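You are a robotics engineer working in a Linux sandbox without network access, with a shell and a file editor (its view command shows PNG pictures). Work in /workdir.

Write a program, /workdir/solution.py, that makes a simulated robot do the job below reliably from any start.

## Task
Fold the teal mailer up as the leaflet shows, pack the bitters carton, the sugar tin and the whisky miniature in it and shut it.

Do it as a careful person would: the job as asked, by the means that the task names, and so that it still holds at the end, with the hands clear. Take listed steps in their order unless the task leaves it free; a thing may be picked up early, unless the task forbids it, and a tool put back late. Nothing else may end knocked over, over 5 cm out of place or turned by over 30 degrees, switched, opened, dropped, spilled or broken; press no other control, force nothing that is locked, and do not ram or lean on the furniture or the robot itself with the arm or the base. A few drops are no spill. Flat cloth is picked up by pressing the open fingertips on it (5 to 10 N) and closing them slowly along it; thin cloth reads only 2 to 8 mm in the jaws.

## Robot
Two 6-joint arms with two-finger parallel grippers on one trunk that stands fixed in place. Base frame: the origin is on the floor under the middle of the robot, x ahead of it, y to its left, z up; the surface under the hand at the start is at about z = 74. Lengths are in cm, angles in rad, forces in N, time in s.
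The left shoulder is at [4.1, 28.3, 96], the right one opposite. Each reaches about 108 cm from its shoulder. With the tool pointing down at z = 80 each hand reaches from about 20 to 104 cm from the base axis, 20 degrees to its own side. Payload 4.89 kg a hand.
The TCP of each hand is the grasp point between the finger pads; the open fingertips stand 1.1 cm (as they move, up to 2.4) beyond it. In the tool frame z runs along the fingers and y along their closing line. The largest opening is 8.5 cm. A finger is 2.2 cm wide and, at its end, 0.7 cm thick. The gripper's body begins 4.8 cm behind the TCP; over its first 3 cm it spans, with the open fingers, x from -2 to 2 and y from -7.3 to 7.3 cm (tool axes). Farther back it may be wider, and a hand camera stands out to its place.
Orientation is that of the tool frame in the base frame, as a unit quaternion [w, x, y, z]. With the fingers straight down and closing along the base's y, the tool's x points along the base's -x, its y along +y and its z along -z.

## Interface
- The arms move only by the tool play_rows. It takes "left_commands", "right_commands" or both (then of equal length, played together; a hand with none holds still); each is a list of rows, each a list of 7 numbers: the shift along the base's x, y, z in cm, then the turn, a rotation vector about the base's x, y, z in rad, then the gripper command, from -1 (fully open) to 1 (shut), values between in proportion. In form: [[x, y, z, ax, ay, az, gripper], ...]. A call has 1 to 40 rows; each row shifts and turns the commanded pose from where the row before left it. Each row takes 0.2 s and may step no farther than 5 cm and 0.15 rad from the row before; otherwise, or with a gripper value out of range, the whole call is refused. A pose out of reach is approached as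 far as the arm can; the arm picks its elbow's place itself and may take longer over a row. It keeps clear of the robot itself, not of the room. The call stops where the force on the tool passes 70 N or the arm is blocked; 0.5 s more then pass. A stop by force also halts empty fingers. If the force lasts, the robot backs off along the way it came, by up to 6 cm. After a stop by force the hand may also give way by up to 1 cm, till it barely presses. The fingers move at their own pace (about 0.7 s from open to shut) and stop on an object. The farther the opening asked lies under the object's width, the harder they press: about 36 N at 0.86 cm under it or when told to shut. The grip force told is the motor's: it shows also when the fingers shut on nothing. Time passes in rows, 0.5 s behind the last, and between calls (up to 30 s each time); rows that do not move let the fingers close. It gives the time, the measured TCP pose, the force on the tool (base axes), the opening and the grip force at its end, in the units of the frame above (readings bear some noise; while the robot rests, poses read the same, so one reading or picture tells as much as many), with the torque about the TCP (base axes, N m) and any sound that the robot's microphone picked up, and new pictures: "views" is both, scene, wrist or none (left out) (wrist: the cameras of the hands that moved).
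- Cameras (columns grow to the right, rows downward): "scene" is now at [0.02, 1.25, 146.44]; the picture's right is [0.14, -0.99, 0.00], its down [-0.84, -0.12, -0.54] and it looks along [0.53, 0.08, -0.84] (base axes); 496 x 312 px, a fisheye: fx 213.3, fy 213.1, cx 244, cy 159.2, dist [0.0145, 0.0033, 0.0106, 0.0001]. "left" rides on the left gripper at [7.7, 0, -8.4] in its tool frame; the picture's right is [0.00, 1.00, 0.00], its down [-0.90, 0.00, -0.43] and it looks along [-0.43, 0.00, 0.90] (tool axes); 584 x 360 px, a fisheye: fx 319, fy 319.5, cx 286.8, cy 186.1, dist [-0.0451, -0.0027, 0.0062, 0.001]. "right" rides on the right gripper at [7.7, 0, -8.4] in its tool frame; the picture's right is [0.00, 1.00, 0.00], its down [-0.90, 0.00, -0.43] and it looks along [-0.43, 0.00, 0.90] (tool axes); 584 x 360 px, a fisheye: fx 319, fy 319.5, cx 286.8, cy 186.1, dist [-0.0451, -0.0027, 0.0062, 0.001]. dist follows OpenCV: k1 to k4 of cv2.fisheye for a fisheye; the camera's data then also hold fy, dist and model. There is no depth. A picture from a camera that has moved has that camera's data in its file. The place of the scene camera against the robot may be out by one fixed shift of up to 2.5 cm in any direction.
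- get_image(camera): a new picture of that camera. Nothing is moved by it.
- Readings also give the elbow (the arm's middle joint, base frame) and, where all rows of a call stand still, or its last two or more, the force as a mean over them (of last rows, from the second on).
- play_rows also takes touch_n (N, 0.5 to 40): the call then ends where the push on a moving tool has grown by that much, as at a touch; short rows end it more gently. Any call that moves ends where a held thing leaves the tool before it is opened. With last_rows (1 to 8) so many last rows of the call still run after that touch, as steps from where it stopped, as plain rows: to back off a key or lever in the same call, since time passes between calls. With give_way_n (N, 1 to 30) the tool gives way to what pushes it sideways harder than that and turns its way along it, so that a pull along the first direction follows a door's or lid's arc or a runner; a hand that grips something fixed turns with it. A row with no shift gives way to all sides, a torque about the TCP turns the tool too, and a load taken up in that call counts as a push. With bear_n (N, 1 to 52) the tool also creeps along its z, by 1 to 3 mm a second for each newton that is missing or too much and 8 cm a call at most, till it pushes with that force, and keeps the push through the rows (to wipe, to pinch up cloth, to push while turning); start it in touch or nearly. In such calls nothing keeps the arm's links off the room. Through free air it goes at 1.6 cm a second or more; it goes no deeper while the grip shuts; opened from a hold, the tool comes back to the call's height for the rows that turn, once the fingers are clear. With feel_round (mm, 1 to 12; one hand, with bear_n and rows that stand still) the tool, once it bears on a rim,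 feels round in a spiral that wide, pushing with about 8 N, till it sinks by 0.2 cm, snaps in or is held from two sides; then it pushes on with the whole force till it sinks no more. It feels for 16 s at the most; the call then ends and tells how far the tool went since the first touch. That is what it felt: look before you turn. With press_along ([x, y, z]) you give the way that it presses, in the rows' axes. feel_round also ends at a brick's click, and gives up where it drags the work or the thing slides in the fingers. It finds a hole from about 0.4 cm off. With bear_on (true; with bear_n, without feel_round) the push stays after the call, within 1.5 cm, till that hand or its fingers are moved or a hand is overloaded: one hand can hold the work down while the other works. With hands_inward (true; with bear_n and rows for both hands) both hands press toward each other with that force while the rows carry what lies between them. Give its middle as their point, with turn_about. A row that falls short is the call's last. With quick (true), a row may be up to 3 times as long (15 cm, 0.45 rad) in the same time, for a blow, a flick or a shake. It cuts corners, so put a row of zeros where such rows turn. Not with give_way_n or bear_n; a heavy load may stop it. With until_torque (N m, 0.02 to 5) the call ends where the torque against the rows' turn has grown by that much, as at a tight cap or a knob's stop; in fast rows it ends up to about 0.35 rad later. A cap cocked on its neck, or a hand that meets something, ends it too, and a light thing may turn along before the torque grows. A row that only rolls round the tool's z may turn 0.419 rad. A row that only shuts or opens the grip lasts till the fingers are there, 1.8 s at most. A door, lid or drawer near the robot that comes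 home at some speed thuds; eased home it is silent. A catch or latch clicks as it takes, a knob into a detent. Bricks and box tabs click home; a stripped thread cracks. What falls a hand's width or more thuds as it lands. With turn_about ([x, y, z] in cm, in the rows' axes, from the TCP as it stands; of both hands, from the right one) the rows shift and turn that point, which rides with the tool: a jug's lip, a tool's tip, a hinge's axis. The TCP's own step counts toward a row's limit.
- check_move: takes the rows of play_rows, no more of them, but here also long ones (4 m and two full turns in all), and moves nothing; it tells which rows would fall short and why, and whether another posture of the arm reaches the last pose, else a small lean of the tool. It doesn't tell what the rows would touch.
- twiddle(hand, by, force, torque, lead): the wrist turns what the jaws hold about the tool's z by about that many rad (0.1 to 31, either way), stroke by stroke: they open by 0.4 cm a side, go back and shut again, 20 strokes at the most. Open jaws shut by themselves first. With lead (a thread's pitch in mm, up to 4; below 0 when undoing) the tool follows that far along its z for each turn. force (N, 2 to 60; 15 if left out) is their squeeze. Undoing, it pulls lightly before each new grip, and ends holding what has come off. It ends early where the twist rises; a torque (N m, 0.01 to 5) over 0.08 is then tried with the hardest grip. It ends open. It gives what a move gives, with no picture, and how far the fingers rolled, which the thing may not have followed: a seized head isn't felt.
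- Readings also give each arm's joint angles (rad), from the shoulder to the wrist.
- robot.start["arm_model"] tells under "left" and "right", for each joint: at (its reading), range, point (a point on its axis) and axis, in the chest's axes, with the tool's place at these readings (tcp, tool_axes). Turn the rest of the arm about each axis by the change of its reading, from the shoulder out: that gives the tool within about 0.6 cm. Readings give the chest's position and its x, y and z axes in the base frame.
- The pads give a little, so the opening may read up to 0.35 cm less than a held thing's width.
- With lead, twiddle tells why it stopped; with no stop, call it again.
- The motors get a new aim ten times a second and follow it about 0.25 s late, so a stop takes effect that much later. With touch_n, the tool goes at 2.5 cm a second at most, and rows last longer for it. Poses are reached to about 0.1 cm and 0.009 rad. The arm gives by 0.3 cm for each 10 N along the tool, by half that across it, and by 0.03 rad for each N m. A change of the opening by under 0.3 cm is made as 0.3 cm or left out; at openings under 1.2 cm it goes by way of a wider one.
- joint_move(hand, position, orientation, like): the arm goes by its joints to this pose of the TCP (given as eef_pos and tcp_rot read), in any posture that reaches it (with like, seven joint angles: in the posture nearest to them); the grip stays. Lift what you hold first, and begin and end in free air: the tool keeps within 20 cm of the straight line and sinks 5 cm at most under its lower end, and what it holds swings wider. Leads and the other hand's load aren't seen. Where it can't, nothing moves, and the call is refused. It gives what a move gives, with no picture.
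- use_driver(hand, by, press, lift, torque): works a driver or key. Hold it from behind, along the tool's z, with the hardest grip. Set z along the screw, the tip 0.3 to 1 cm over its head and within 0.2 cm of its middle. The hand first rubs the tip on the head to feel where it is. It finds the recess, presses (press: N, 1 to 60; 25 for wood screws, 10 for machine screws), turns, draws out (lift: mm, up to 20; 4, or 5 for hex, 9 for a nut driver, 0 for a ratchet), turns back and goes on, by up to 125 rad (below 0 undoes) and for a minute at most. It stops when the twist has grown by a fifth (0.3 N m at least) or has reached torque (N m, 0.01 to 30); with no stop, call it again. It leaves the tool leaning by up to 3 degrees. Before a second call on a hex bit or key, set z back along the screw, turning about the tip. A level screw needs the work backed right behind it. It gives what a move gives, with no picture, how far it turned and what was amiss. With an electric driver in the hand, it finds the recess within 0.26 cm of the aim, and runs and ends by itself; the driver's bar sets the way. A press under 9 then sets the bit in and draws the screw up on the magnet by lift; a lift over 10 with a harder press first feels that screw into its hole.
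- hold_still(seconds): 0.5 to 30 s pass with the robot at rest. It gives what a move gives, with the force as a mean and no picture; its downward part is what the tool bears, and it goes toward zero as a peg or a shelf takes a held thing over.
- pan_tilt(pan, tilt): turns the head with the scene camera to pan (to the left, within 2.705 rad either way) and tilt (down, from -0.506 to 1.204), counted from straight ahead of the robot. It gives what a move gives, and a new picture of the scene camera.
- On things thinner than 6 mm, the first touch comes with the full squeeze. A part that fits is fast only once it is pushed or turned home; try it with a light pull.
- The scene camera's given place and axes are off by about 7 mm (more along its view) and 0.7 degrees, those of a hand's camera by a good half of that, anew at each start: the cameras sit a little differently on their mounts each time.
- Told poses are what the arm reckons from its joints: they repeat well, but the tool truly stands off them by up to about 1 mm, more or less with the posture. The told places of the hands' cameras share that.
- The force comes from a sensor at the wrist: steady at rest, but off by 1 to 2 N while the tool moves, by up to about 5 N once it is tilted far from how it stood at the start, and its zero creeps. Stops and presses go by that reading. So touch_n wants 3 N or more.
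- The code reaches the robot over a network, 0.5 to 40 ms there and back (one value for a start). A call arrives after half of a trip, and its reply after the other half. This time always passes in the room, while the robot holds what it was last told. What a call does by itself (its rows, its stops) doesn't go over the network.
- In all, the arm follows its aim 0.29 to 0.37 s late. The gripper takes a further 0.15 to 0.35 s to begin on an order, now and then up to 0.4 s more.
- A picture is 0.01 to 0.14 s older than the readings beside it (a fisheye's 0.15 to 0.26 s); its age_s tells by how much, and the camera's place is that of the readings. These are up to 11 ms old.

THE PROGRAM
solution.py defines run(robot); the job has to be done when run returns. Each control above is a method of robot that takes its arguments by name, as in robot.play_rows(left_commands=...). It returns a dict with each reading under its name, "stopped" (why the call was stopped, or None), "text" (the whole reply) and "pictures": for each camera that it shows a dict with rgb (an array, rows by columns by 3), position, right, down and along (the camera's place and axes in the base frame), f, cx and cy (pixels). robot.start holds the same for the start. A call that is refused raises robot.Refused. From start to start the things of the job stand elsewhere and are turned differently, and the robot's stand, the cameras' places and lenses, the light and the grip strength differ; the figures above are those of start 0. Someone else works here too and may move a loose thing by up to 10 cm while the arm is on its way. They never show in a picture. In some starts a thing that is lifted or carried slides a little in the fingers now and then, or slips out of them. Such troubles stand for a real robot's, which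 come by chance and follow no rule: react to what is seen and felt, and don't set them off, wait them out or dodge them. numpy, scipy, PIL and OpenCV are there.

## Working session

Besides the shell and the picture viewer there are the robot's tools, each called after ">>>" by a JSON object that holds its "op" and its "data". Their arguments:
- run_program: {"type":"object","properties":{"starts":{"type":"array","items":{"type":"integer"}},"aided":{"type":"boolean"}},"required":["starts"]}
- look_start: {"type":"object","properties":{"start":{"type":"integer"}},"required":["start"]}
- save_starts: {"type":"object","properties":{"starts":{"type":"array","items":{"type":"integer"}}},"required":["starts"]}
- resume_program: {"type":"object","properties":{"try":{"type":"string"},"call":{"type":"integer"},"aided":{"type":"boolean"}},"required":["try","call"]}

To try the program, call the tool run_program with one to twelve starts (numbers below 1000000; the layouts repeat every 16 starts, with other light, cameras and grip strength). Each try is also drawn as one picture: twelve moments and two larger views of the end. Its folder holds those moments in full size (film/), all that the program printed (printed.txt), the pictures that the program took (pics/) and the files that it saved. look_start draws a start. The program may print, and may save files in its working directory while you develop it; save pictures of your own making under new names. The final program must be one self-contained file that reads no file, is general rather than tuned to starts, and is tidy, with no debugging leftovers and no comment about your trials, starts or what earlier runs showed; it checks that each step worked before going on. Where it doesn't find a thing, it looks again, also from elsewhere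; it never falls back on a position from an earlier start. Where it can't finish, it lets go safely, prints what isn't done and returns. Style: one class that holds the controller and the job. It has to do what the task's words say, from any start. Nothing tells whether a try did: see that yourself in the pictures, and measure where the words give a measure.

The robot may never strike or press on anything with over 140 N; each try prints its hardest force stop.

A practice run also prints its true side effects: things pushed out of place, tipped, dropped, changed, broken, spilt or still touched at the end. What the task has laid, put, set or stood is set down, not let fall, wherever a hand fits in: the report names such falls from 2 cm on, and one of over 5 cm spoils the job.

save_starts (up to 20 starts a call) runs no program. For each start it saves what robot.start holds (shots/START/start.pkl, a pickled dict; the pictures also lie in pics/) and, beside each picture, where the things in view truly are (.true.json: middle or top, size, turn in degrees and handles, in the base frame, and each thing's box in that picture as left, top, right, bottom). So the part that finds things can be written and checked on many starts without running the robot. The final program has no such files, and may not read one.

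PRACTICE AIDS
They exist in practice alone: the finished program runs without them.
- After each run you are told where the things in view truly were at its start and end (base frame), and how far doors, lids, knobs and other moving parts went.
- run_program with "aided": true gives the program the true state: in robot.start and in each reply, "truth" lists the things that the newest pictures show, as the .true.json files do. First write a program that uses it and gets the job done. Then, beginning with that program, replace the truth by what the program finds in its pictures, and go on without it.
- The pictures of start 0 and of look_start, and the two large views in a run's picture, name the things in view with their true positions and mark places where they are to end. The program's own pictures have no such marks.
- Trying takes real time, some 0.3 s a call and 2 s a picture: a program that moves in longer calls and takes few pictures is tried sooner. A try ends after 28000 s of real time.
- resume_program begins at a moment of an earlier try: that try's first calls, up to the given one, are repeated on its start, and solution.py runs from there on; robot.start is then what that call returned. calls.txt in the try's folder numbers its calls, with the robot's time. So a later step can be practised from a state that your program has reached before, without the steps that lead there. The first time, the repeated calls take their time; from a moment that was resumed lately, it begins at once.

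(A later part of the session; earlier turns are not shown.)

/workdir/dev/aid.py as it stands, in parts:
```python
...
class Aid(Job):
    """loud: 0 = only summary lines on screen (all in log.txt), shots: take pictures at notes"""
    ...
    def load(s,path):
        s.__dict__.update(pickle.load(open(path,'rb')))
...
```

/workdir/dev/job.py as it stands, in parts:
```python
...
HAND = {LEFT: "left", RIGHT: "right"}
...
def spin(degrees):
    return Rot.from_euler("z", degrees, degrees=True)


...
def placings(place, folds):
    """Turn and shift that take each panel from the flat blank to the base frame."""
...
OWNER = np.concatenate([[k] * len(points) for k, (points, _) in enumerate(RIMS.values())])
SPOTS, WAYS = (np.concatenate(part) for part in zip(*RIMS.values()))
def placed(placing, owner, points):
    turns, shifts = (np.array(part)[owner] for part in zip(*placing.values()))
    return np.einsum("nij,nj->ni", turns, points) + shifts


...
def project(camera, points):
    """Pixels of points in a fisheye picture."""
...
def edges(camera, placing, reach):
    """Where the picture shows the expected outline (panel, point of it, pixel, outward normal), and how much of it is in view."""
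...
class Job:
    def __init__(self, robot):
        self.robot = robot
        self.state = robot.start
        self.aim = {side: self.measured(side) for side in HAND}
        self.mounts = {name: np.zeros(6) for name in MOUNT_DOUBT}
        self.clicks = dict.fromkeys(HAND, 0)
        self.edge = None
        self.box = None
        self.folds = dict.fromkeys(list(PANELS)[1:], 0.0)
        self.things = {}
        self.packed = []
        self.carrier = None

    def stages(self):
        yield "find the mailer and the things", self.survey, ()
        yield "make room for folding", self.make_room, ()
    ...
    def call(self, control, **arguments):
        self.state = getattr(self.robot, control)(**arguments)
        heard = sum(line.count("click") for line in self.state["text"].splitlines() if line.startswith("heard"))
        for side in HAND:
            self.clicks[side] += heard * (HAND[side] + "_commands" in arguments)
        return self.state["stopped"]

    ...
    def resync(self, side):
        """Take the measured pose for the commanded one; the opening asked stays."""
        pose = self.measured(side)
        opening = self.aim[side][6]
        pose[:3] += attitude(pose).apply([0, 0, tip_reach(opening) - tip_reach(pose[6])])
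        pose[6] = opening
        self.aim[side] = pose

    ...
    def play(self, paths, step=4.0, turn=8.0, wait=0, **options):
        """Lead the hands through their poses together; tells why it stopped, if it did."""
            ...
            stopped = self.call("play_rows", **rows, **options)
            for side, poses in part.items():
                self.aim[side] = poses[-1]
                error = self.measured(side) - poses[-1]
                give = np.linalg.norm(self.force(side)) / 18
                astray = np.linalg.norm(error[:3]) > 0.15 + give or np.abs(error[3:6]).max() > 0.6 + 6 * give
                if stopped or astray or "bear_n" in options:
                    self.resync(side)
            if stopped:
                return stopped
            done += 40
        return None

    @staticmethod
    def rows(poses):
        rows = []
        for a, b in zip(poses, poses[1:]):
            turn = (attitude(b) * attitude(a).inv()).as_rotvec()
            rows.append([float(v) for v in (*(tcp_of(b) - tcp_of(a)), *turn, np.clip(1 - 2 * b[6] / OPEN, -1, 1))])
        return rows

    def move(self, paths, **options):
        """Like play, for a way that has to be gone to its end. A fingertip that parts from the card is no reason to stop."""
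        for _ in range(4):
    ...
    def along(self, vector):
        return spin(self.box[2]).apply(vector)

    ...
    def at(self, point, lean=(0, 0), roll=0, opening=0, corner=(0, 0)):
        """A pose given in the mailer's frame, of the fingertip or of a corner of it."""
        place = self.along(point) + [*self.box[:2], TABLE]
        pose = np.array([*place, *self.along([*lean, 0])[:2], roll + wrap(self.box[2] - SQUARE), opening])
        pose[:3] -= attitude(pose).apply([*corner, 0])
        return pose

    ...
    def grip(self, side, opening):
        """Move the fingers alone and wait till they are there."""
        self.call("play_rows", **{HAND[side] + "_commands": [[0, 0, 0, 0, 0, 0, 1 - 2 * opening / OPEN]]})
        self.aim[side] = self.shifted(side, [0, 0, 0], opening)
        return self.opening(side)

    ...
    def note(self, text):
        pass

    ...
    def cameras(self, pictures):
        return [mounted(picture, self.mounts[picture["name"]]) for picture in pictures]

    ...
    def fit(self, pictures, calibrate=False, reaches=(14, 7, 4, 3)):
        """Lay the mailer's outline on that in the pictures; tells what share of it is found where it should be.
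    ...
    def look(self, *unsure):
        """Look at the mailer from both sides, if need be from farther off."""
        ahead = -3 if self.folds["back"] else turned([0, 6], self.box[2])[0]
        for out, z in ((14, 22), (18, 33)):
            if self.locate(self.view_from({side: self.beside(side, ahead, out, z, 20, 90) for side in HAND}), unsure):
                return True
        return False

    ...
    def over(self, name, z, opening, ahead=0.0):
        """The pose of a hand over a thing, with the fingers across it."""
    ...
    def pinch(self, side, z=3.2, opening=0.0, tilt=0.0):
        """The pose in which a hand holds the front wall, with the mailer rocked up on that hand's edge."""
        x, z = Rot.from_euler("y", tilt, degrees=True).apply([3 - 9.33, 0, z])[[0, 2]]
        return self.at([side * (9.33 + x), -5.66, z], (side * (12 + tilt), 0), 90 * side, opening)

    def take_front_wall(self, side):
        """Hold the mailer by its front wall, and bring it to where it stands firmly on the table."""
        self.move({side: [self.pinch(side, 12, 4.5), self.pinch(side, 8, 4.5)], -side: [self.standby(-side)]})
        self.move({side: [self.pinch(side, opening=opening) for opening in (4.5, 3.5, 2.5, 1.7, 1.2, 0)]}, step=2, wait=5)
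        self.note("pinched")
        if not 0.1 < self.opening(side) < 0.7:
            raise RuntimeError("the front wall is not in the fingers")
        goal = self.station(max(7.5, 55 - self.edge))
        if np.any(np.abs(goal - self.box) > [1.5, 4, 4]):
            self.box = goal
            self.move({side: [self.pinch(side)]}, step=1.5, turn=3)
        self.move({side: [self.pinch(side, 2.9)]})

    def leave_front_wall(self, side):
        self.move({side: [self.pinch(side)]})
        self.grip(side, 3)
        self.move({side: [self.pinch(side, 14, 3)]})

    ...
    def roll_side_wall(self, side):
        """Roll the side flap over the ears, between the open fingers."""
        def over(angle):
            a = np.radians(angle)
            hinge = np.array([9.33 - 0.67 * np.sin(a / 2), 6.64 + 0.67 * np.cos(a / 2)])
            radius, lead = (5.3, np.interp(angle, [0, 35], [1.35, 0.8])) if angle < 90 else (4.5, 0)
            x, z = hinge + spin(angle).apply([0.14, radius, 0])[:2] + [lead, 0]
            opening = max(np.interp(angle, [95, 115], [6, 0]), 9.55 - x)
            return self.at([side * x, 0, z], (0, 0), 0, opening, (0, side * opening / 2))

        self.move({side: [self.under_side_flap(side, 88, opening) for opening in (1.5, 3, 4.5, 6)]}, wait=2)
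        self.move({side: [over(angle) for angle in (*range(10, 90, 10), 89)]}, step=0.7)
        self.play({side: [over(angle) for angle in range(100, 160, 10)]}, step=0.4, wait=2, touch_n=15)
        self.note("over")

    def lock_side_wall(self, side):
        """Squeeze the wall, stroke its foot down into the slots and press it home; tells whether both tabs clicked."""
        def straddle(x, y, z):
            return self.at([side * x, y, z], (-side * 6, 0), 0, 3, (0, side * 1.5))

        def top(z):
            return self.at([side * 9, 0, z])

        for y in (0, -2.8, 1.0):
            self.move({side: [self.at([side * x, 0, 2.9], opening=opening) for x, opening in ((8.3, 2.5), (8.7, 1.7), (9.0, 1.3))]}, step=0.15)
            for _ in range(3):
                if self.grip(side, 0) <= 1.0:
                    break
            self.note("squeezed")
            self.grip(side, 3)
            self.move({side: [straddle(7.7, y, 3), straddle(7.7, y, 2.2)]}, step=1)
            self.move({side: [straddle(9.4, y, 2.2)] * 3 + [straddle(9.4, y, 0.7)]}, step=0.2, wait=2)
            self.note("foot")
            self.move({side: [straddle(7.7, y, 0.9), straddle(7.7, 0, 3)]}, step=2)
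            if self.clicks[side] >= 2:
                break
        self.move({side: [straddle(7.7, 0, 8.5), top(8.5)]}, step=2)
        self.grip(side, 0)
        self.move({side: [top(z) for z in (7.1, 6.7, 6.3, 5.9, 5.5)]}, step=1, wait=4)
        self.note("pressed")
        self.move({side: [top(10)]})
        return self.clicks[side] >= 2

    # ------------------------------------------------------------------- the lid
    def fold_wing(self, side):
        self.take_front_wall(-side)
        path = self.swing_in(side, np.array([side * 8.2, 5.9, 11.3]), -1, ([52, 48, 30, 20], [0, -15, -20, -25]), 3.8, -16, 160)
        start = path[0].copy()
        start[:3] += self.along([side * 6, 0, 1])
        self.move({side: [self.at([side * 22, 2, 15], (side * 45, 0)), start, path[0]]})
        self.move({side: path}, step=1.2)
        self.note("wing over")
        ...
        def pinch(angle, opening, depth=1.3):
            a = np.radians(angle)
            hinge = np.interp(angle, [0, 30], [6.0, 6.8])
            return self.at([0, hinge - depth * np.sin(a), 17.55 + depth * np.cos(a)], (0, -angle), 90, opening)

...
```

```bash
cd /workdir
cat > tmp/lg.sh <<'E'
#!/bin/bash
# lg.sh run from to
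awk -v a=$2 -v b=$3 '{n=substr($1,2,length($1)-2)+0; if(n>=a&&n<=b)print}' /workdir/runs/$1/log.txt | sed -E 's/ [LR]Fe=(8[4-9]|90)//g; s/ true-/ t/; s/ [LR](O|T|I|Be)=(8[7-9]|9[0-3])//g; s/; the commanded.*//' | cut -c1-200
E
chmod +x tmp/lg.sh; tmp/lg.sh 046_start8 195 236; echo; tmp/lg.sh 046_start6 135 182; for k in 4 13 10 8; do echo $k; grep -h -E "squeezed|foot|click|pressed" runs/046_start$k/log.txt | sed -E 's/.*(squeezed|foot|pressed|click, click|click).*(RT=[0-9]+ RI=[0-9]+).*/\1 \2/' | head -0; done
```

```text
[196] borne: l[-20.95 -0.08 2.71]F[-2. 2. 1.]w0.0 r[ 3.03 -5.61 3.14]F[ 3. -1. 17.]w0.3 t[0.1 0.2 0.2] F=90 B=88 LO=14 LT=8 LI=7 RI=86
[197] raised: l[-11.43 -0.07 11.45]F[-2. -1. -1.]w0.0 r[ 3.03 -5.6 3.14]F[ 3. -1. 17.]w0.3 t[0.1 0.2 0.2] F=90 LO=82 LT=6 LI=6 RI=86
[200] over: l[-7.6 0.01 4.41]F[-8. 1. -1.]w3.4 r[ 3.21 -5.64 3.12]F[ 6. -1. 1.]w0.3 t[ 0.1 -0.1 -0.8] F=90 LT=100 LI=30
[204] squeezed: l[-8.65 -0.02 3.17]F[ 0. -0. 4.]w2.0 r[ 2.96 -5.57 3.12]F[-2. 1. 0.]w0.3 t[ 0.1 0.2 -0.8] F=90 LT=97 LI=64
[207] foot: l[-10.12 0.18 1.66]F[20. -1. 21.]w3.6 r[ 2.46 -5.49 3.18]F[-17. 4. -1.]w0.3 t[0.1 1.3 1.2] F=90 LT=94 LI=68
[212] squeezed: l[-9. 0.1 3.02]F[-4. -1. 4.]w2.0 r[ 3.1 -5.57 3.14]F[ 3. -0. 2.]w0.3 t[ 0.1 0.5 -0.8] F=90 LI=73
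[215] foot: l[-10.35 -2.57 1.59]F[15. -1. 14.]w3.4 r[ 2.58 -5.52 3.15]F[-15. 3. -1.]w0.3 t[0.2 1.1 0.2] F=90 LT=80
[220] squeezed: l[-9.1 0.1 2.98]F[-6. -1. 3.]w1.7 r[ 3.09 -5.56 3.14]F[3. 0. 1.]w0.3 t[ 0.2 0.5 -0.8] F=90 LT=77
[223] foot: l[-10.46 1.19 1.38]F[12. -2. 11.]w3.4 r[ 2.69 -5.47 3.15]F[-11. 4. -1.]w0.3 t[0.2 1. 0.2] F=90 LT=76 LI=95
[227] pressed: l[-8.93 0.14 6.77]F[-2. -6. 30.]w0.0 r[ 3.02 -5.56 3.16]F[-0. 2. -0.]w0.3 t[0.1 0.7 0.2] F=90 LO=52 LT=50 LI=70 LFe=92
[236] seen True 0.64 [ 55.01 0.5 -89.59] B:88 LO:50 | t[-0. 0.1 -0.4] F=90 B=88 LO=51 LT=53 LI=54 LBe=86
[236] == fold_side_wall(-1,) False t=471 real 301

[136] seen True 0.91 [ 55.67 -0.11 -90.09] F:86 B:77 LFe:88 LBe:84 RFe:87 RBe:86 | t[0. 0. 0.1] F=86 B=77 LBe=85
[136] == fold_ears(1,) True t=293 real 155
[138] pinched: l[-3.03 -5.58 3.24]F[-0. -0. 4.]w0.3 t[0.1 0. 0.1] F=90 B=77 LBe=85
[141] seat: l[-3.03 -5.6 3.23]F[-0. -1. 7.]w0.3 r[6.96 6.48 6.7 ]F[1. 4. 2.]w0.0 t[0. 0. 0.1] t1 F=91 B=92 LBe=85
[142] seated: l[-3.03 -5.6 3.23]F[-2. -1. 8.]w0.3 r[19.97 12.47 4.91]F[1. 1. 0.]w0.0 t[0. 0. 0.1] F=90 B=88 LBe=85
[143] rocked: l[-3.86 -5.58 4.62]F[-0. -1. -0.]w0.3 r[26.83 0.01 3.67]F[1. 0. 0.]w0.0 t[0.1 0.2 0.1] t12 F=90 B=86 LO=12 LBe=85
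[145] borne: l[-2.97 -5.54 3.25]F[-3. -3. 16.]w0.3 r[20.84 -0.03 2.69]F[ 1. 1. -1.]w0.0 t[0.1 0. 0.1] F=90 B=86 RO=14 RT=8 RI=7 LBe=85
[146] raised: l[-2.96 -5.53 3.24]F[-2. -3. 16.]w0.3 r[11.3 -0.03 11.42]F[1. 1. 0.]w0.0 t[0.1 0. 0.1] F=90 B=86 RO=82 RT=6 RI=6 LBe=85
[149] over: l[-2.98 -5.52 3.23]F[-2. -0. -0.]w0.3 r[ 7.03 -0.01 6.35]F[ 2. -2. 5.]w4.8 t[0.1 0. 0.1] F=90 B=86 RI=9 RFe=91 LBe=85
[153] squeezed: l[-3.31 -5.58 3.2 ]F[-11. -2. 1.]w0.3 r[8.92 0.14 3.42]F[10. 3. 6.]w5.3 t[0.1 0.4 1.1] F=90 B=85 RT=94 RI=67 RFe=94 LBe=85
[156] ! stopped in row 21 (right hand): the held thing left the tool
[157] foot: l[-2.18 -5.44 3.24]F[ 8. 1. -1.]w0.3 r[10.43 -0.03 1.25]F[-12. -0. 7.]w3.2 t[ 0.2 -0.9 -0.9] F=89 B=85 RT=73 RI=100 LBe=85
[160] squeezed: l[-2.76 -5.5 3.22]F[-9. -2. 1.]w0.3 r[9.22 0.09 3.03]F[9. 2. 4.]w1.0 t[ 0.1 -0.2 0.1] F=90 B=85 RT=69 RI=111 LBe=85
[163] foot: l[-2.33 -5.5 3.21]F[ 5. -0. -1.]w0.3 r[10.73 -2.8 1. ]F[-5. 0. 4.]w3.1 t[ 0.1 -0.8 -0.9] F=90 B=85 RT=69 RI=109 LBe=85
[166] squeezed: l[-2.73 -5.48 3.25]F[-8. -2. 0.]w0.3 r[9.28 0.06 2.91]F[9. 3. 1.]w0.9 t[ 0.2 -0.3 0.1] F=90 B=85 RT=69 RI=111 LBe=85
[169] foot: l[-2.38 -5.48 3.21]F[ 2. 1. -2.]w0.3 r[10.75 1.04 0.92]F[-4. -0. 2.]w3.1 t[ 0.1 -0.7 -0.9] F=89 B=84 RT=69 RI=110 LBe=85
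[173] pressed: l[-2.41 -5.45 3.26]F[ 3. 1. -1.]w0.3 r[8.68 0.09 6.37]F[-7. -4. 22.]w0.0 t[ 0.1 -0.7 -0.9] F=89 B=84 RT=70 RI=109 LBe=85
[182] seen True 0.81 [ 55.59 -0.75 -91.13] B:84 LFe:87 LBe:84 | t[0.2 0. 0.1] F=88 B=84 RT=69 RI=109 LBe=85
[182] == fold_side_wall(1,) False t=400 real 382
4
13
10
8
```

```bash
cd /workdir
python3 - <<'E'
s=open('dev/job.py').read()
def rep(a,b):
    global s
    assert s.count(a)==1,(s.count(a),a)
    s=s.replace(a,b)
rep("        self.carrier = None\n\n    def stages","        self.carrier = None\n        self.holder = None\n\n    def stages")
rep('''            if stopped:
                return stopped
            done += 40
        return None
''','''            if stopped:
                self.steady(set(HAND) - set(paths))
                return stopped
            done += 40
        return None

    def steady(self, sides):
        """A stop slackens the idle hand too; if that holds the mailer, it goes back to its pose."""
        for side in sides:
            pose = self.aim[side]
            self.resync(side)
            if side == self.holder:
                self.call("play_rows", **{HAND[side] + "_commands": self.rows([self.aim[side], pose])})
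                self.aim[side] = pose
''')
rep('''            self.carrier = None
        for side in HAND:
            self.resync(side)''','''        self.carrier = self.holder = None
        for side in HAND:
            self.resync(side)''')
rep('''        self.move({side: [self.pinch(side, 2.9)]})
''','''        self.move({side: [self.pinch(side, 2.9)]})
        self.holder = side
''')
rep('''    def leave_front_wall(self, side):
''','''    def leave_front_wall(self, side):
        self.holder = None
''')
rep('''            radius, lead = (5.3, np.interp(angle, [0, 35], [1.35, 0.8])) if angle < 90 else (4.5, 0)
            x, z = hinge + spin(angle).apply([0.14, radius, 0])[:2] + [lead, 0]
            opening = max(np.interp(angle, [95, 115], [6, 0]), 9.55 - x)
            return self.at([side * x, 0, z], (0, 0), 0, opening, (0, side * opening / 2))
''','''            radius = 5.3 if angle < 90 else np.interp(angle, [100, 150], [4.5, 5.4])
            x, z = hinge + spin(angle).apply([0.14, radius, 0])[:2] + [np.interp(angle, [0, 35, 89, 100], [1.35, 0.8, 0.8, 0]), 0]
            opening = max(np.interp(angle, [95, 115], [6, 0]), 10.2 - x)
            return self.at([side * x, 0, z], (0, 0), 0, opening, (0, side * opening / 2))
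''')
rep('''        self.play({side: [over(angle) for angle in range(100, 160, 10)]}, step=0.4, wait=2, touch_n=15)''','''        self.move({side: [over(angle) for angle in range(100, 160, 10)]}, step=0.4)''')
old=s[s.index("    def lock_side_wall"):s.index("    # ------------------------------------------------------------------- the lid")]
new='''    def lock_side_wall(self, side):
        """Push the wall's foot out over the slots, stroke it down and press it home; tells whether both tabs clicked."""
        def astride(x, y, z):
            opening = max(1.6, 10.5 - x)
            return self.at([side * x, y, z], (-side * 6, 0), 0, opening, (0, side * opening / 2))

        def top(z):
            return self.at([side * 9, 0, z])

        for y in (0, -2.8, 1.0):
            self.move({side: [astride(6.5, y, 1.7)]}, step=1)
            self.move({side: [astride(x, y, z) for x, z in ((7.3, 1.7), (8.0, 1.9), (8.9, 2.3))]}, step=0.15, wait=2)
            self.note("out")
            self.move({side: [astride(8.9, y, 2.3)] * 4 + [astride(8.9, y, 0.8)]}, step=0.2, wait=2,
                      bear_n=11, press_along=list(self.along([side, 0, 0])))
            self.note("foot")
            self.move({side: [astride(7.5, y, 1.2), astride(7.5, 0, 3)]}, step=1)
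            if self.clicks[side] >= 2:
                break
        self.move({side: [astride(7.5, 0, 8.5), top(8.5)]}, step=2)
        self.grip(side, 0)
        self.move({side: [top(z) for z in (7.1, 6.7, 6.3, 5.9, 5.5)]}, step=1, wait=4)
        self.note("pressed")
        self.move({side: [top(10)]})
        return self.clicks[side] >= 2

'''
s=s.replace(old,new)
open('dev/job.py','w').write(s)
E
ls runs/046_start8/*.pkl runs/046_start6/*.pkl | tr '\n' ' '; tmp/lg.sh 046_start8 185 195
cat > solution.py <<'E'
import sys; sys.path.insert(0,'/workdir/dev')
from aid import *
def run(robot):
    j=Aid(robot); j.load('/workdir/runs/046_start6/state136.pkl')
    j.run(6,8)
E
```

```text
runs/046_start6/state117.pkl runs/046_start6/state136.pkl runs/046_start6/state16.pkl runs/046_start6/state182.pkl runs/046_start6/state20.pkl runs/046_start6/state222.pkl runs/046_start6/state58.pkl runs/046_start6/state82.pkl runs/046_start6/state97.pkl runs/046_start8/state111.pkl runs/046_start8/state131.pkl runs/046_start8/state150.pkl runs/046_start8/state16.pkl runs/046_start8/state190.pkl runs/046_start8/state236.pkl runs/046_start8/state286.pkl runs/046_start8/state44.pkl runs/046_start8/state91.pkl [190] seen True 0.79 [ 54.95 0.01 -89.19] LFe:86 LBe:84 | t[0.1 0.1 0.2] F=90 B=88 RI=86 LBe=86
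[190] == fold_side_wall(1,) True t=384 real 291
[192] pinched: r[ 3.07 -5.67 3.16]F[-0. 0. 2.]w0.3 t[-0. 0.1 0.2] F=90 B=88 RI=86 LBe=86
[194] rocked: l[-26.9 -0.06 3.71]F[-2. 1. 1.]w0.0 r[ 3.94 -5.7 4.5 ]F[0. 1. 0.]w0.3 t[-0. -0.2 0.2] t13 F=90 B=88 RI=86 LBe=86
```

>>> {"op": "resume_program", "data": {"try": "046_start6", "call": 136, "aided": true}}

```text
start 6: the program ran to its end; ended at 442 s after 71 calls; force stops 0; side effects: none; picture: runs/047_start6/film.png
truly, at the start (base frame, cm): teal mailer middle [71.4, 1.5, 74.1], turned -114.0 degrees; bitters carton middle [53.0, -42.4, 74.9], turned -85.0 degrees; teal mailer inside top [71.8, 1.3, 74.3], turned -114.0 degrees; sugar tin middle [73.9, -38.0, 74.9], turned 16.0 degrees; whisky miniature middle [61.4, 33.8, 75.0], turned -69.0 degrees; teal mailer left front ear middle [68.1, 15.6, 74.1], turned to -0.0 degrees (shut 90.0, open 0.0); teal mailer front wall middle [63.3, 5.1, 74.1], turned to 0.0 degrees (shut 90.0, open 0.0); teal mailer left outer wall middle [76.5, 13.0, 74.1], turned to -0.0 degrees (shut 90.0, open 0.0); teal mailer left wall top middle [78.0, 16.3, 74.1], turned to 0.0 degrees (shut 90.0, open 0.0); teal mailer left inner wall middle [79.4, 19.5, 74.1], turned to 0.0 degrees (shut 90.0, open 0.0); teal mailer right front ear middle [58.7, -5.5, 74.1], turned to -0.0 degrees (shut 90.0, open 0.0); teal mailer right inner wall middle [63.4, -16.5, 74.1], turned to 0.0 degrees (shut 90.0, open 0.0); teal mailer left back ear middle [84.1, 8.4, 74.1], turned to 0.0 degrees (shut 90.0, open 0.0); teal mailer right wall top middle [64.8, -13.3, 74.1], turned to 0.0 degrees (shut 90.0, open 0.0); teal mailer right outer wall middle [66.3, -10.0, 74.1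], turned to -0.0 degrees (shut 90.0, open 0.0); teal mailer back wall middle [79.6, -2.2, 74.1], turned to -0.0 degrees (shut 90.0, open 0.0)
truly, at the end (base frame, cm): teal mailer middle [55.7, -0.2, 74.1], turned -90.0 degrees; bitters carton middle [53.0, -42.4, 74.9], turned -85.0 degrees; teal mailer inside top [56.1, -0.2, 74.3], turned -90.0 degrees; sugar tin middle [73.9, -38.0, 74.9], turned 16.0 degrees; whisky miniature middle [61.4, 33.8, 75.0], turned -69.0 degrees; teal mailer right lid wing middle [61.5, -10.8, 86.2], turned to 0.0 degrees (shut 90.0, open 0.0); teal mailer left lid wing middle [61.7, 10.4, 86.2], turned to -0.2 degrees (shut 90.0, open 0.0); teal mailer tuck flap middle [61.9, -0.2, 94.5], turned to 0.5 degrees (shut 90.0, open 0.0); teal mailer right wall top middle [55.6, -9.2, 80.6], turned to 92.9 degrees (shut 90.0, open 0.0); teal mailer left wall top middle [55.7, 8.8, 80.6], turned to 92.9 degrees (shut 90.0, open 0.0); teal mailer lid middle [61.6, -0.2, 86.1], turned to -1.3 degrees (shut 90.0, open 0.0); teal mailer right outer wall middle [55.6, -9.5, 77.4], turned to 89.6 degrees (shut 90.0, open 0.0); teal mailer right front ear middle [52.5, -9.2, 77.3], turned to 89.5 degrees (shut 90.0, open 0.0); teal mailer left front ear middle [52.6, 8.8, 77.3], turned to 89.5 degrees (shut 90.0, open 0.0); teal mailer left outer wall middle [55.7, 9.2, 77.4], turned to 89.6 degrees (shut 90.0, open 0.0); teal mailer right inner wall middle [55.6, -8.8, 77.4], turned to 86.5 degrees (shut 90.0, open 0.0)
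truly, parts that move: teal mailer left front ear turns from 90 (shut) to 0 (open) degrees: -0 at the start, -20.4 to 151.7 on the way, 89.5 at the end; teal mailer front wall turns from 90 (shut) to 0 (open) degrees: 0 at the start, -3.9 to 143.8 on the way, 89.8 at the end; teal mailer left outer wall turns from 90 (shut) to 0 (open) degrees: -0 at the start, -0 to 90.4 on the way, 89.6 at the end; teal mailer left wall top turns from 90 (shut) to 0 (open) degrees: 0 at the start, -0.5 to 99.1 on the way, 92.9 at the end; teal mailer left inner wall turns from 90 (shut) to 0 (open) degrees: 0 at the start, 0 to 109.3 on the way, 86.4 at the end; teal mailer right front ear turns from 90 (shut) to 0 (open) degrees: -0 at the start, -20.4 to 151.4 on the way, 89.5 at the end; teal mailer right inner wall turns from 90 (shut) to 0 (open) degrees: 0 at the start, 0 to 108.6 on the way, 86.5 at the end; teal mailer left back ear turns from 90 (shut) to 0 (open) degrees: 0 at the start, -31.4 to 146.6 on the way, 89.5 at the end
.3] F=90 B=88 RO=90 RT=93 RI=86 LFe=89 RFe=90 LBe=85 RBe=90
[35] == fold_side_wall(1,) True t=368 real 156
[37] pinched: r[ 2.94 -5.66 3.24]F[-0. -0. 0.]w0.3 true-[0. 0. 0.3] F=90 B=88 RO=90 RT=93 RI=86 LFe=89 RFe=90 LBe=85 RBe=90
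[39] rocked: l[-26.93 0.02 3.72]F[-3. 0. -0.]w0.0 r[ 3.83 -5.6 4.53]F[ 1. 0. -1.]w0.3 true-[ 0.1 -0.3 0.3] t12 F=90 B=88 RO=90 RT=93 RI=86 LFe=89 RFe=90 LBe=85 RBe=90
[41] borne: l[-20.94 -0.03 2.73]F[-3. 1. -2.]w0.0 r[ 3. -5.58 3.22]F[ 3. -2. 17.]w0.3 true-[0.1 0. 0.3] F=90 B=88 LO=14 LT=8 LI=7 RO=90 RT=93 RI=86 LFe=89 RFe=90 RBe=90
[42] raised: l[-11.35 -0.04 11.45]F[-2. -0. -0.]w0.0 r[ 2.99 -5.59 3.22]F[ 2. -1. 17.]w0.3 true-[0.1 0. 0.3] F=90 LO=82 LT=6 LI=6 RO=90 RT=93 RI=86 RFe=90 LBe=89 RBe=90
[45] over: l[-8.11 -0.01 2.24]F[ 1. -0. 1.]w4.4 r[ 2.97 -5.58 3.19]F[ 2. -1. 17.]w0.3 true-[0.1 0. 0.3] F=90 B=88 LO=90 LT=99 LI=48 RO=90 RT=93 RI=86 LFe=90 RFe=90 LBe=90 RBe=90
[47] ! stopped in row 12 (left hand): the held thing left the tool; the commanded pose is now the measured one
[49] out: l[-9.49 -0.06 2.3 ]F[ 7. -1. -3.]w1.7 r[ 2.72 -5.55 3.18]F[-8. -2. 16.]w0.3 true-[0.1 0.3 0.3] F=90 B=88 LO=90 LT=70 LI=105 RO=90 RT=93 RI=86 LFe=90 RFe=90 LBe=90
[50] foot: l[-9.76 0.04 1.25]F[10. 0. 6.]w1.8 r[ 2.72 -5.52 3.17]F[-8. -1. 16.]w0.3 true-[0.1 0.3 1.3] F=90 LO=90 LT=69 LI=109 RO=90 RT=93 RI=86 LFe=90 RFe=90 LBe=90
[53] out: l[-9.58 -2.76 2.33]F[ 4. 0. -2.]w1.7 r[ 2.84 -5.48 3.17]F[-4. -2. 17.]w0.3 true-[0.1 0.2 0.3] F=90 LO=90 LT=69 LI=109 RO=90 RT=93 RI=86 LFe=90 RFe=90 LBe=90 RBe=90
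[54] foot: l[-9.77 -2.78 1.12]F[11. 1. 6.]w1.8 r[ 2.82 -5.48 3.16]F[-5. -1. 15.]w0.3 true-[0.1 0.2 0.3] F=90 LO=90 LT=80 LI=101 RO=90 RT=93 RI=86 LFe=90 RFe=90 LBe=90 RBe=90
[57] ! heard: click, click
[57] out: l[-9.61 0.96 2.41]F[ 2. -0. -3.]w1.7 r[ 2.86 -5.47 3.14]F[-3. -0. 14.]w0.3 true-[0.2 0.2 0.3] F=90 B=88 LO=90 LT=80 LI=99 RO=90 RT=93 RI=86 LFe=90 RFe=90 LBe=90
[58] foot: l[-9.76 1.02 1.25]F[10. -2. 6.]w1.8 r[ 2.85 -5.46 3.13]F[-4. -0. 15.]w0.3 true-[0.2 0.2 0.3] F=90 LO=90 LT=80 LI=100 RO=90 RT=93 RI=86 LFe=90 RFe=90 LBe=90
[62] pressed: l[-8.87 -0.01 6.66]F[-0. -6. 29.]w0.0 r[ 2.89 -5.47 3.12]F[-3. 1. 13.]w0.3 true-[0.2 0.1 0.3] F=90 LO=90 LT=94 LI=86 RO=90 RT=93 RI=86 LFe=90 RFe=90 LBe=90
[71] seen True 0.69 [ 55.67 -0.2 -90.54] | true-[ 0. -0. 0.5] F=90 B=89 LO=90 LT=93 LI=86 RO=90 RT=93 RI=86 LFe=90 RFe=90 LBe=90 RBe=90
[71] == fold_side_wall(-1,) True t=442 real 192
[71] END whi@[-34.1 5.4 1. ] bit@[42.2 -2.3 0.9] sug@[37.6 18.6 0.9]
```

```bash
cd /workdir
tmp/lg.sh 047_start6 0 35; tmp/lg.sh 046_start12 95 116; ls runs/046_start12/pics | tail -30 | tr '\n' ' '
```

```text
[2] pinched: l[-3.04 -5.55 3.21]F[-1. -0. 0.]w0.3 t[0.1 0. 0.1] F=90 B=76 LBe=85
[5] seat: l[-3.03 -5.58 3.16]F[-1. -2. 7.]w0.3 r[6.97 6.49 6.73]F[1. 4. 1.]w0.0 t[0. 0. 0.1] t1 F=91 B=92 LBe=85
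[6] seated: l[-3.04 -5.56 3.16]F[-2. -2. 7.]w0.3 r[19.94 12.45 4.92]F[1. 1. 1.]w0.0 t[0.1 0. 0.1] F=90 B=88 LBe=85
[7] rocked: l[-3.86 -5.58 4.64]F[-1. -0. 0.]w0.3 r[26.83 -0.01 3.7 ]F[ 1. 0. -0.]w0.0 t[0.1 0.3 0.1] t13 F=90 B=86 LO=12 LBe=85
[9] borne: l[-2.97 -5.57 3.17]F[-3. -4. 16.]w0.3 r[20.8 -0.01 2.68]F[ 2. 1. -1.]w0.0 t[0.1 0. 0.1] F=90 B=86 RO=14 RT=8 RI=7 LBe=85
[10] raised: l[-2.96 -5.55 3.17]F[-2. -3. 16.]w0.3 r[11.24 -0.07 11.45]F[ 1. -0. -0.]w0.0 t[0.1 0. 0.1] F=90 B=86 RO=83 RT=6 RI=6 LBe=85
[13] over: l[-2.95 -5.56 3.15]F[-1. -1. 15.]w0.3 r[ 7.97 -0.04 2.27]F[-2. 0. 2.]w4.3 t[0.1 0. 0.1] F=90 B=86 RT=99 RI=48 LBe=85
[15] ! stopped in row 12 (right hand): the held thing left the tool
[17] out: l[-2.76 -5.53 3.13]F[ 6. -1. 14.]w0.3 r[ 9.59 -0.02 2.33]F[-4. -1. -1.]w1.7 t[ 0.1 -0.3 -0.9] F=90 B=86 RT=70 RI=109 LBe=85
[18] foot: l[-2.75 -5.54 3.13]F[ 7. -1. 14.]w0.3 r[9.79 0. 1.12]F[-9. 0. 4.]w1.7 t[ 0.1 -0.3 -0.9] F=90 B=86 RT=79 RI=101 LBe=85
[21] ! heard: click, click
[21] out: l[-2.86 -5.51 3.1 ]F[ 3. -1. 13.]w0.3 r[ 9.56 -2.79 2.37]F[-3. -0. -0.]w1.6 t[ 0.1 -0.2 -0.9] F=90 B=88 RT=80 RI=100 LBe=85
[22] foot: l[-2.84 -5.5 3.1 ]F[ 3. -1. 13.]w0.3 r[ 9.66 -2.68 1.15]F[-9. -0. 6.]w1.7 t[ 0.1 -0.2 -0.9] F=90 B=88 RT=80 RI=100 LBe=85
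[26] pressed: l[-2.89 -5.51 3.08]F[ 3. 1. 12.]w0.3 r[8.88 0.05 6.65]F[ 1. -5. 27.]w0.0 t[ 0.1 -0.2 -0.9] F=90 B=88 RT=94 RI=86 LBe=85
[35] seen True 0.81 [ 55.69 -0.14 -90.34] LFe:87 LBe:84 | t[0. 0. 0.3] F=90 B=88 RI=86 LBe=85
[35] == fold_side_wall(1,) True t=368 real 156
[101] seen True 0.58 [ 45.65 0.05 -89.66] | t[ 0.2 -0. -0.3] LBe=-11 RBe=-16
[101] slid:
[105] over: l[-4.92 -2.7 2.46]F[ 1. -6. 10.]w0.0 r[3.5 2.13 0.35]F[ 2. -1. 24.]w8.5 t[ 0.4 -0. -0.3] F=142 B=83 LFe=-15 RFe=-15 LBe=-11 RBe=-16
[108] back: r[10.04 -1.96 14.96]F[-0. 0. 0.]w8.5 t[ 0.3 -0. -0.3] F=84 B=83 LFe=-6 RFe=-6 LBe=-11 RBe=-16
[112] seen False 0.36 [ 45.65 0.05 -89.66] F:84 | t[ 0.3 -0. -0.3] LFe=-6 RFe=-6 LBe=-11 RBe=-16
[116] seen False 0.35 [ 45.65 0.05 -89.66] F:84 | t[ 0.3 -0. -0.3] LFe=-6 RFe=-6 LBe=-11 RBe=-16
[116] == fold_front_wall() False t=211 real 108
121_left.json 121_left.png 122_right.json 122_right.png 123_scene.json 123_scene.png 134_left.json 134_left.png 135_right.json 135_right.png 136_scene.json 136_scene.png 138_left.json 138_left.png 139_right.json 139_right.png 140_scene.json 140_scene.png 151_left.json 151_left.png 152_right.json 152_right.png 153_scene.json 153_scene.png 155_left.json 155_left.png 156_right.json 156_right.png 157_scene.json 157_scene.png 
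```

```bash
cd /workdir; cat dev/cam.py | head -30; cat > tmp/dbg.py <<'E'
import sys,json,pickle,glob; sys.path.insert(0,'/workdir/dev')
from job import *
from PIL import Image
np.set_printoptions(precision=2,suppress=True,linewidth=200)
def pic(path):
    d=json.load(open(path[:-4]+'.json')); d={k:(np.array(v) if isinstance(v,list) else v) for k,v in d.items()}
    d['rgb']=np.array(Image.open(path).convert('RGB')); d['name']=path[:-4].split('_')[-1]; return d
def pics(run,first,n=3): return [pic(glob.glob(f'/workdir/runs/{run}/pics/{k:03d}_*.png')[0]) for k in range(first,first+n)]
def job(run,state):
    j=Job.__new__(Job); j.__dict__.update(pickle.load(open(f'/workdir/runs/{run}/state{state}.pkl','rb'))); return j
def overlay(j,ps,out):
    ims=[]
    for c in j.cameras(ps):
        im=cv2.resize(c['rgb'],None,fx=1.5,fy=1.5); pl=placings(j.box,j.folds)
        for p in project(c,placed(pl,OWNER,SPOTS)): cv2.circle(im,tuple(np.round(p*1.5).astype(int)),1,(255,255,0),-1)
        o,s,seen,nrm,due=edges(c,pl,3)
        for p in seen: cv2.circle(im,tuple(np.round(p*1.5).astype(int)),2,(255,0,0),-1)
        print(c['name'],len(seen),due)
        ims.append(cv2.copyMakeBorder(im,0,540-im.shape[0],0,876-im.shape[1],0))
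    Image.fromarray(np.vstack([np.hstack(ims[:2]),np.hstack([ims[2],ims[2]*0])])[:900]).save(out)
E
python3 - <<'E'
import sys; sys.path.insert(0,'/workdir/tmp')
from dbg import *
j=job('046_start12',116); ps=pics('046_start12',134)
print(j.box,{k:v for k,v in j.folds.items() if v})
print(j.fit(ps),j.box,{k:round(v) for k,v in j.folds.items() if v})
overlay(j,ps,'/workdir/tmp/o.png')
E
```

```text
import json, numpy as np, cv2
def load(path):
    c=json.load(open(path.replace('.png','.json')))
    c={k:(np.array(v) if isinstance(v,list) else v) for k,v in c.items()}
    c['rgb']=cv2.imread(path)[:,:,::-1].copy()
    return c
def project(c,P):
    d=np.asarray(P,float)-c['position']
    x,y,z=d@c['right'],d@c['down'],d@c['along']
    r=np.hypot(x,y)+1e-12; t=np.arctan2(r,z); k=c['dist']; t2=t*t
    td=t*(1+t2*(k[0]+t2*(k[1]+t2*(k[2]+t2*k[3]))))
    return np.stack([c['cx']+c['f']*td*x/r,c['cy']+c['fy']*td*y/r],-1)
def rays(c,uv):
    uv=np.asarray(uv,float)
    x=(uv[...,0]-c['cx'])/c['f'];y=(uv[...,1]-c['cy'])/c['fy']
    td=np.hypot(x,y)+1e-12;t=td.copy();k=c['dist']
    for _ in range(8):
        t2=t*t;t=td/(1+t2*(k[0]+t2*(k[1]+t2*(k[2]+t2*k[3]))))
    s=np.sin(t)/td
    return (x*s)[...,None]*c['right']+(y*s)[...,None]*c['down']+np.cos(t)[...,None]*c['along']
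def ortho(c,origin,yaw,x0,x1,y0,y1,res,z):
    xs=np.arange(x0,x1,res);ys=np.arange(y1,y0,-res)
    X,Y=np.meshgrid(xs,ys);cs,sn=np.cos(yaw),np.sin(yaw)
    P=np.stack([origin[0]+cs*X-sn*Y,origin[1]+sn*X+cs*Y,np.full_like(X,z)],-1)
    uv=project(c,P).astype(np.float32)
    return cv2.remap(c['rgb'],uv[...,0],uv[...,1],cv2.INTER_CUBIC)
[ 45.65   0.05 -89.66] {'front': 84, 'back': 90}
0.5282392026578073 [ 45.85   0.09 -90.23] {'front': 85, 'back': 90}
left 133 266
right 136 266
scene 315 371
```

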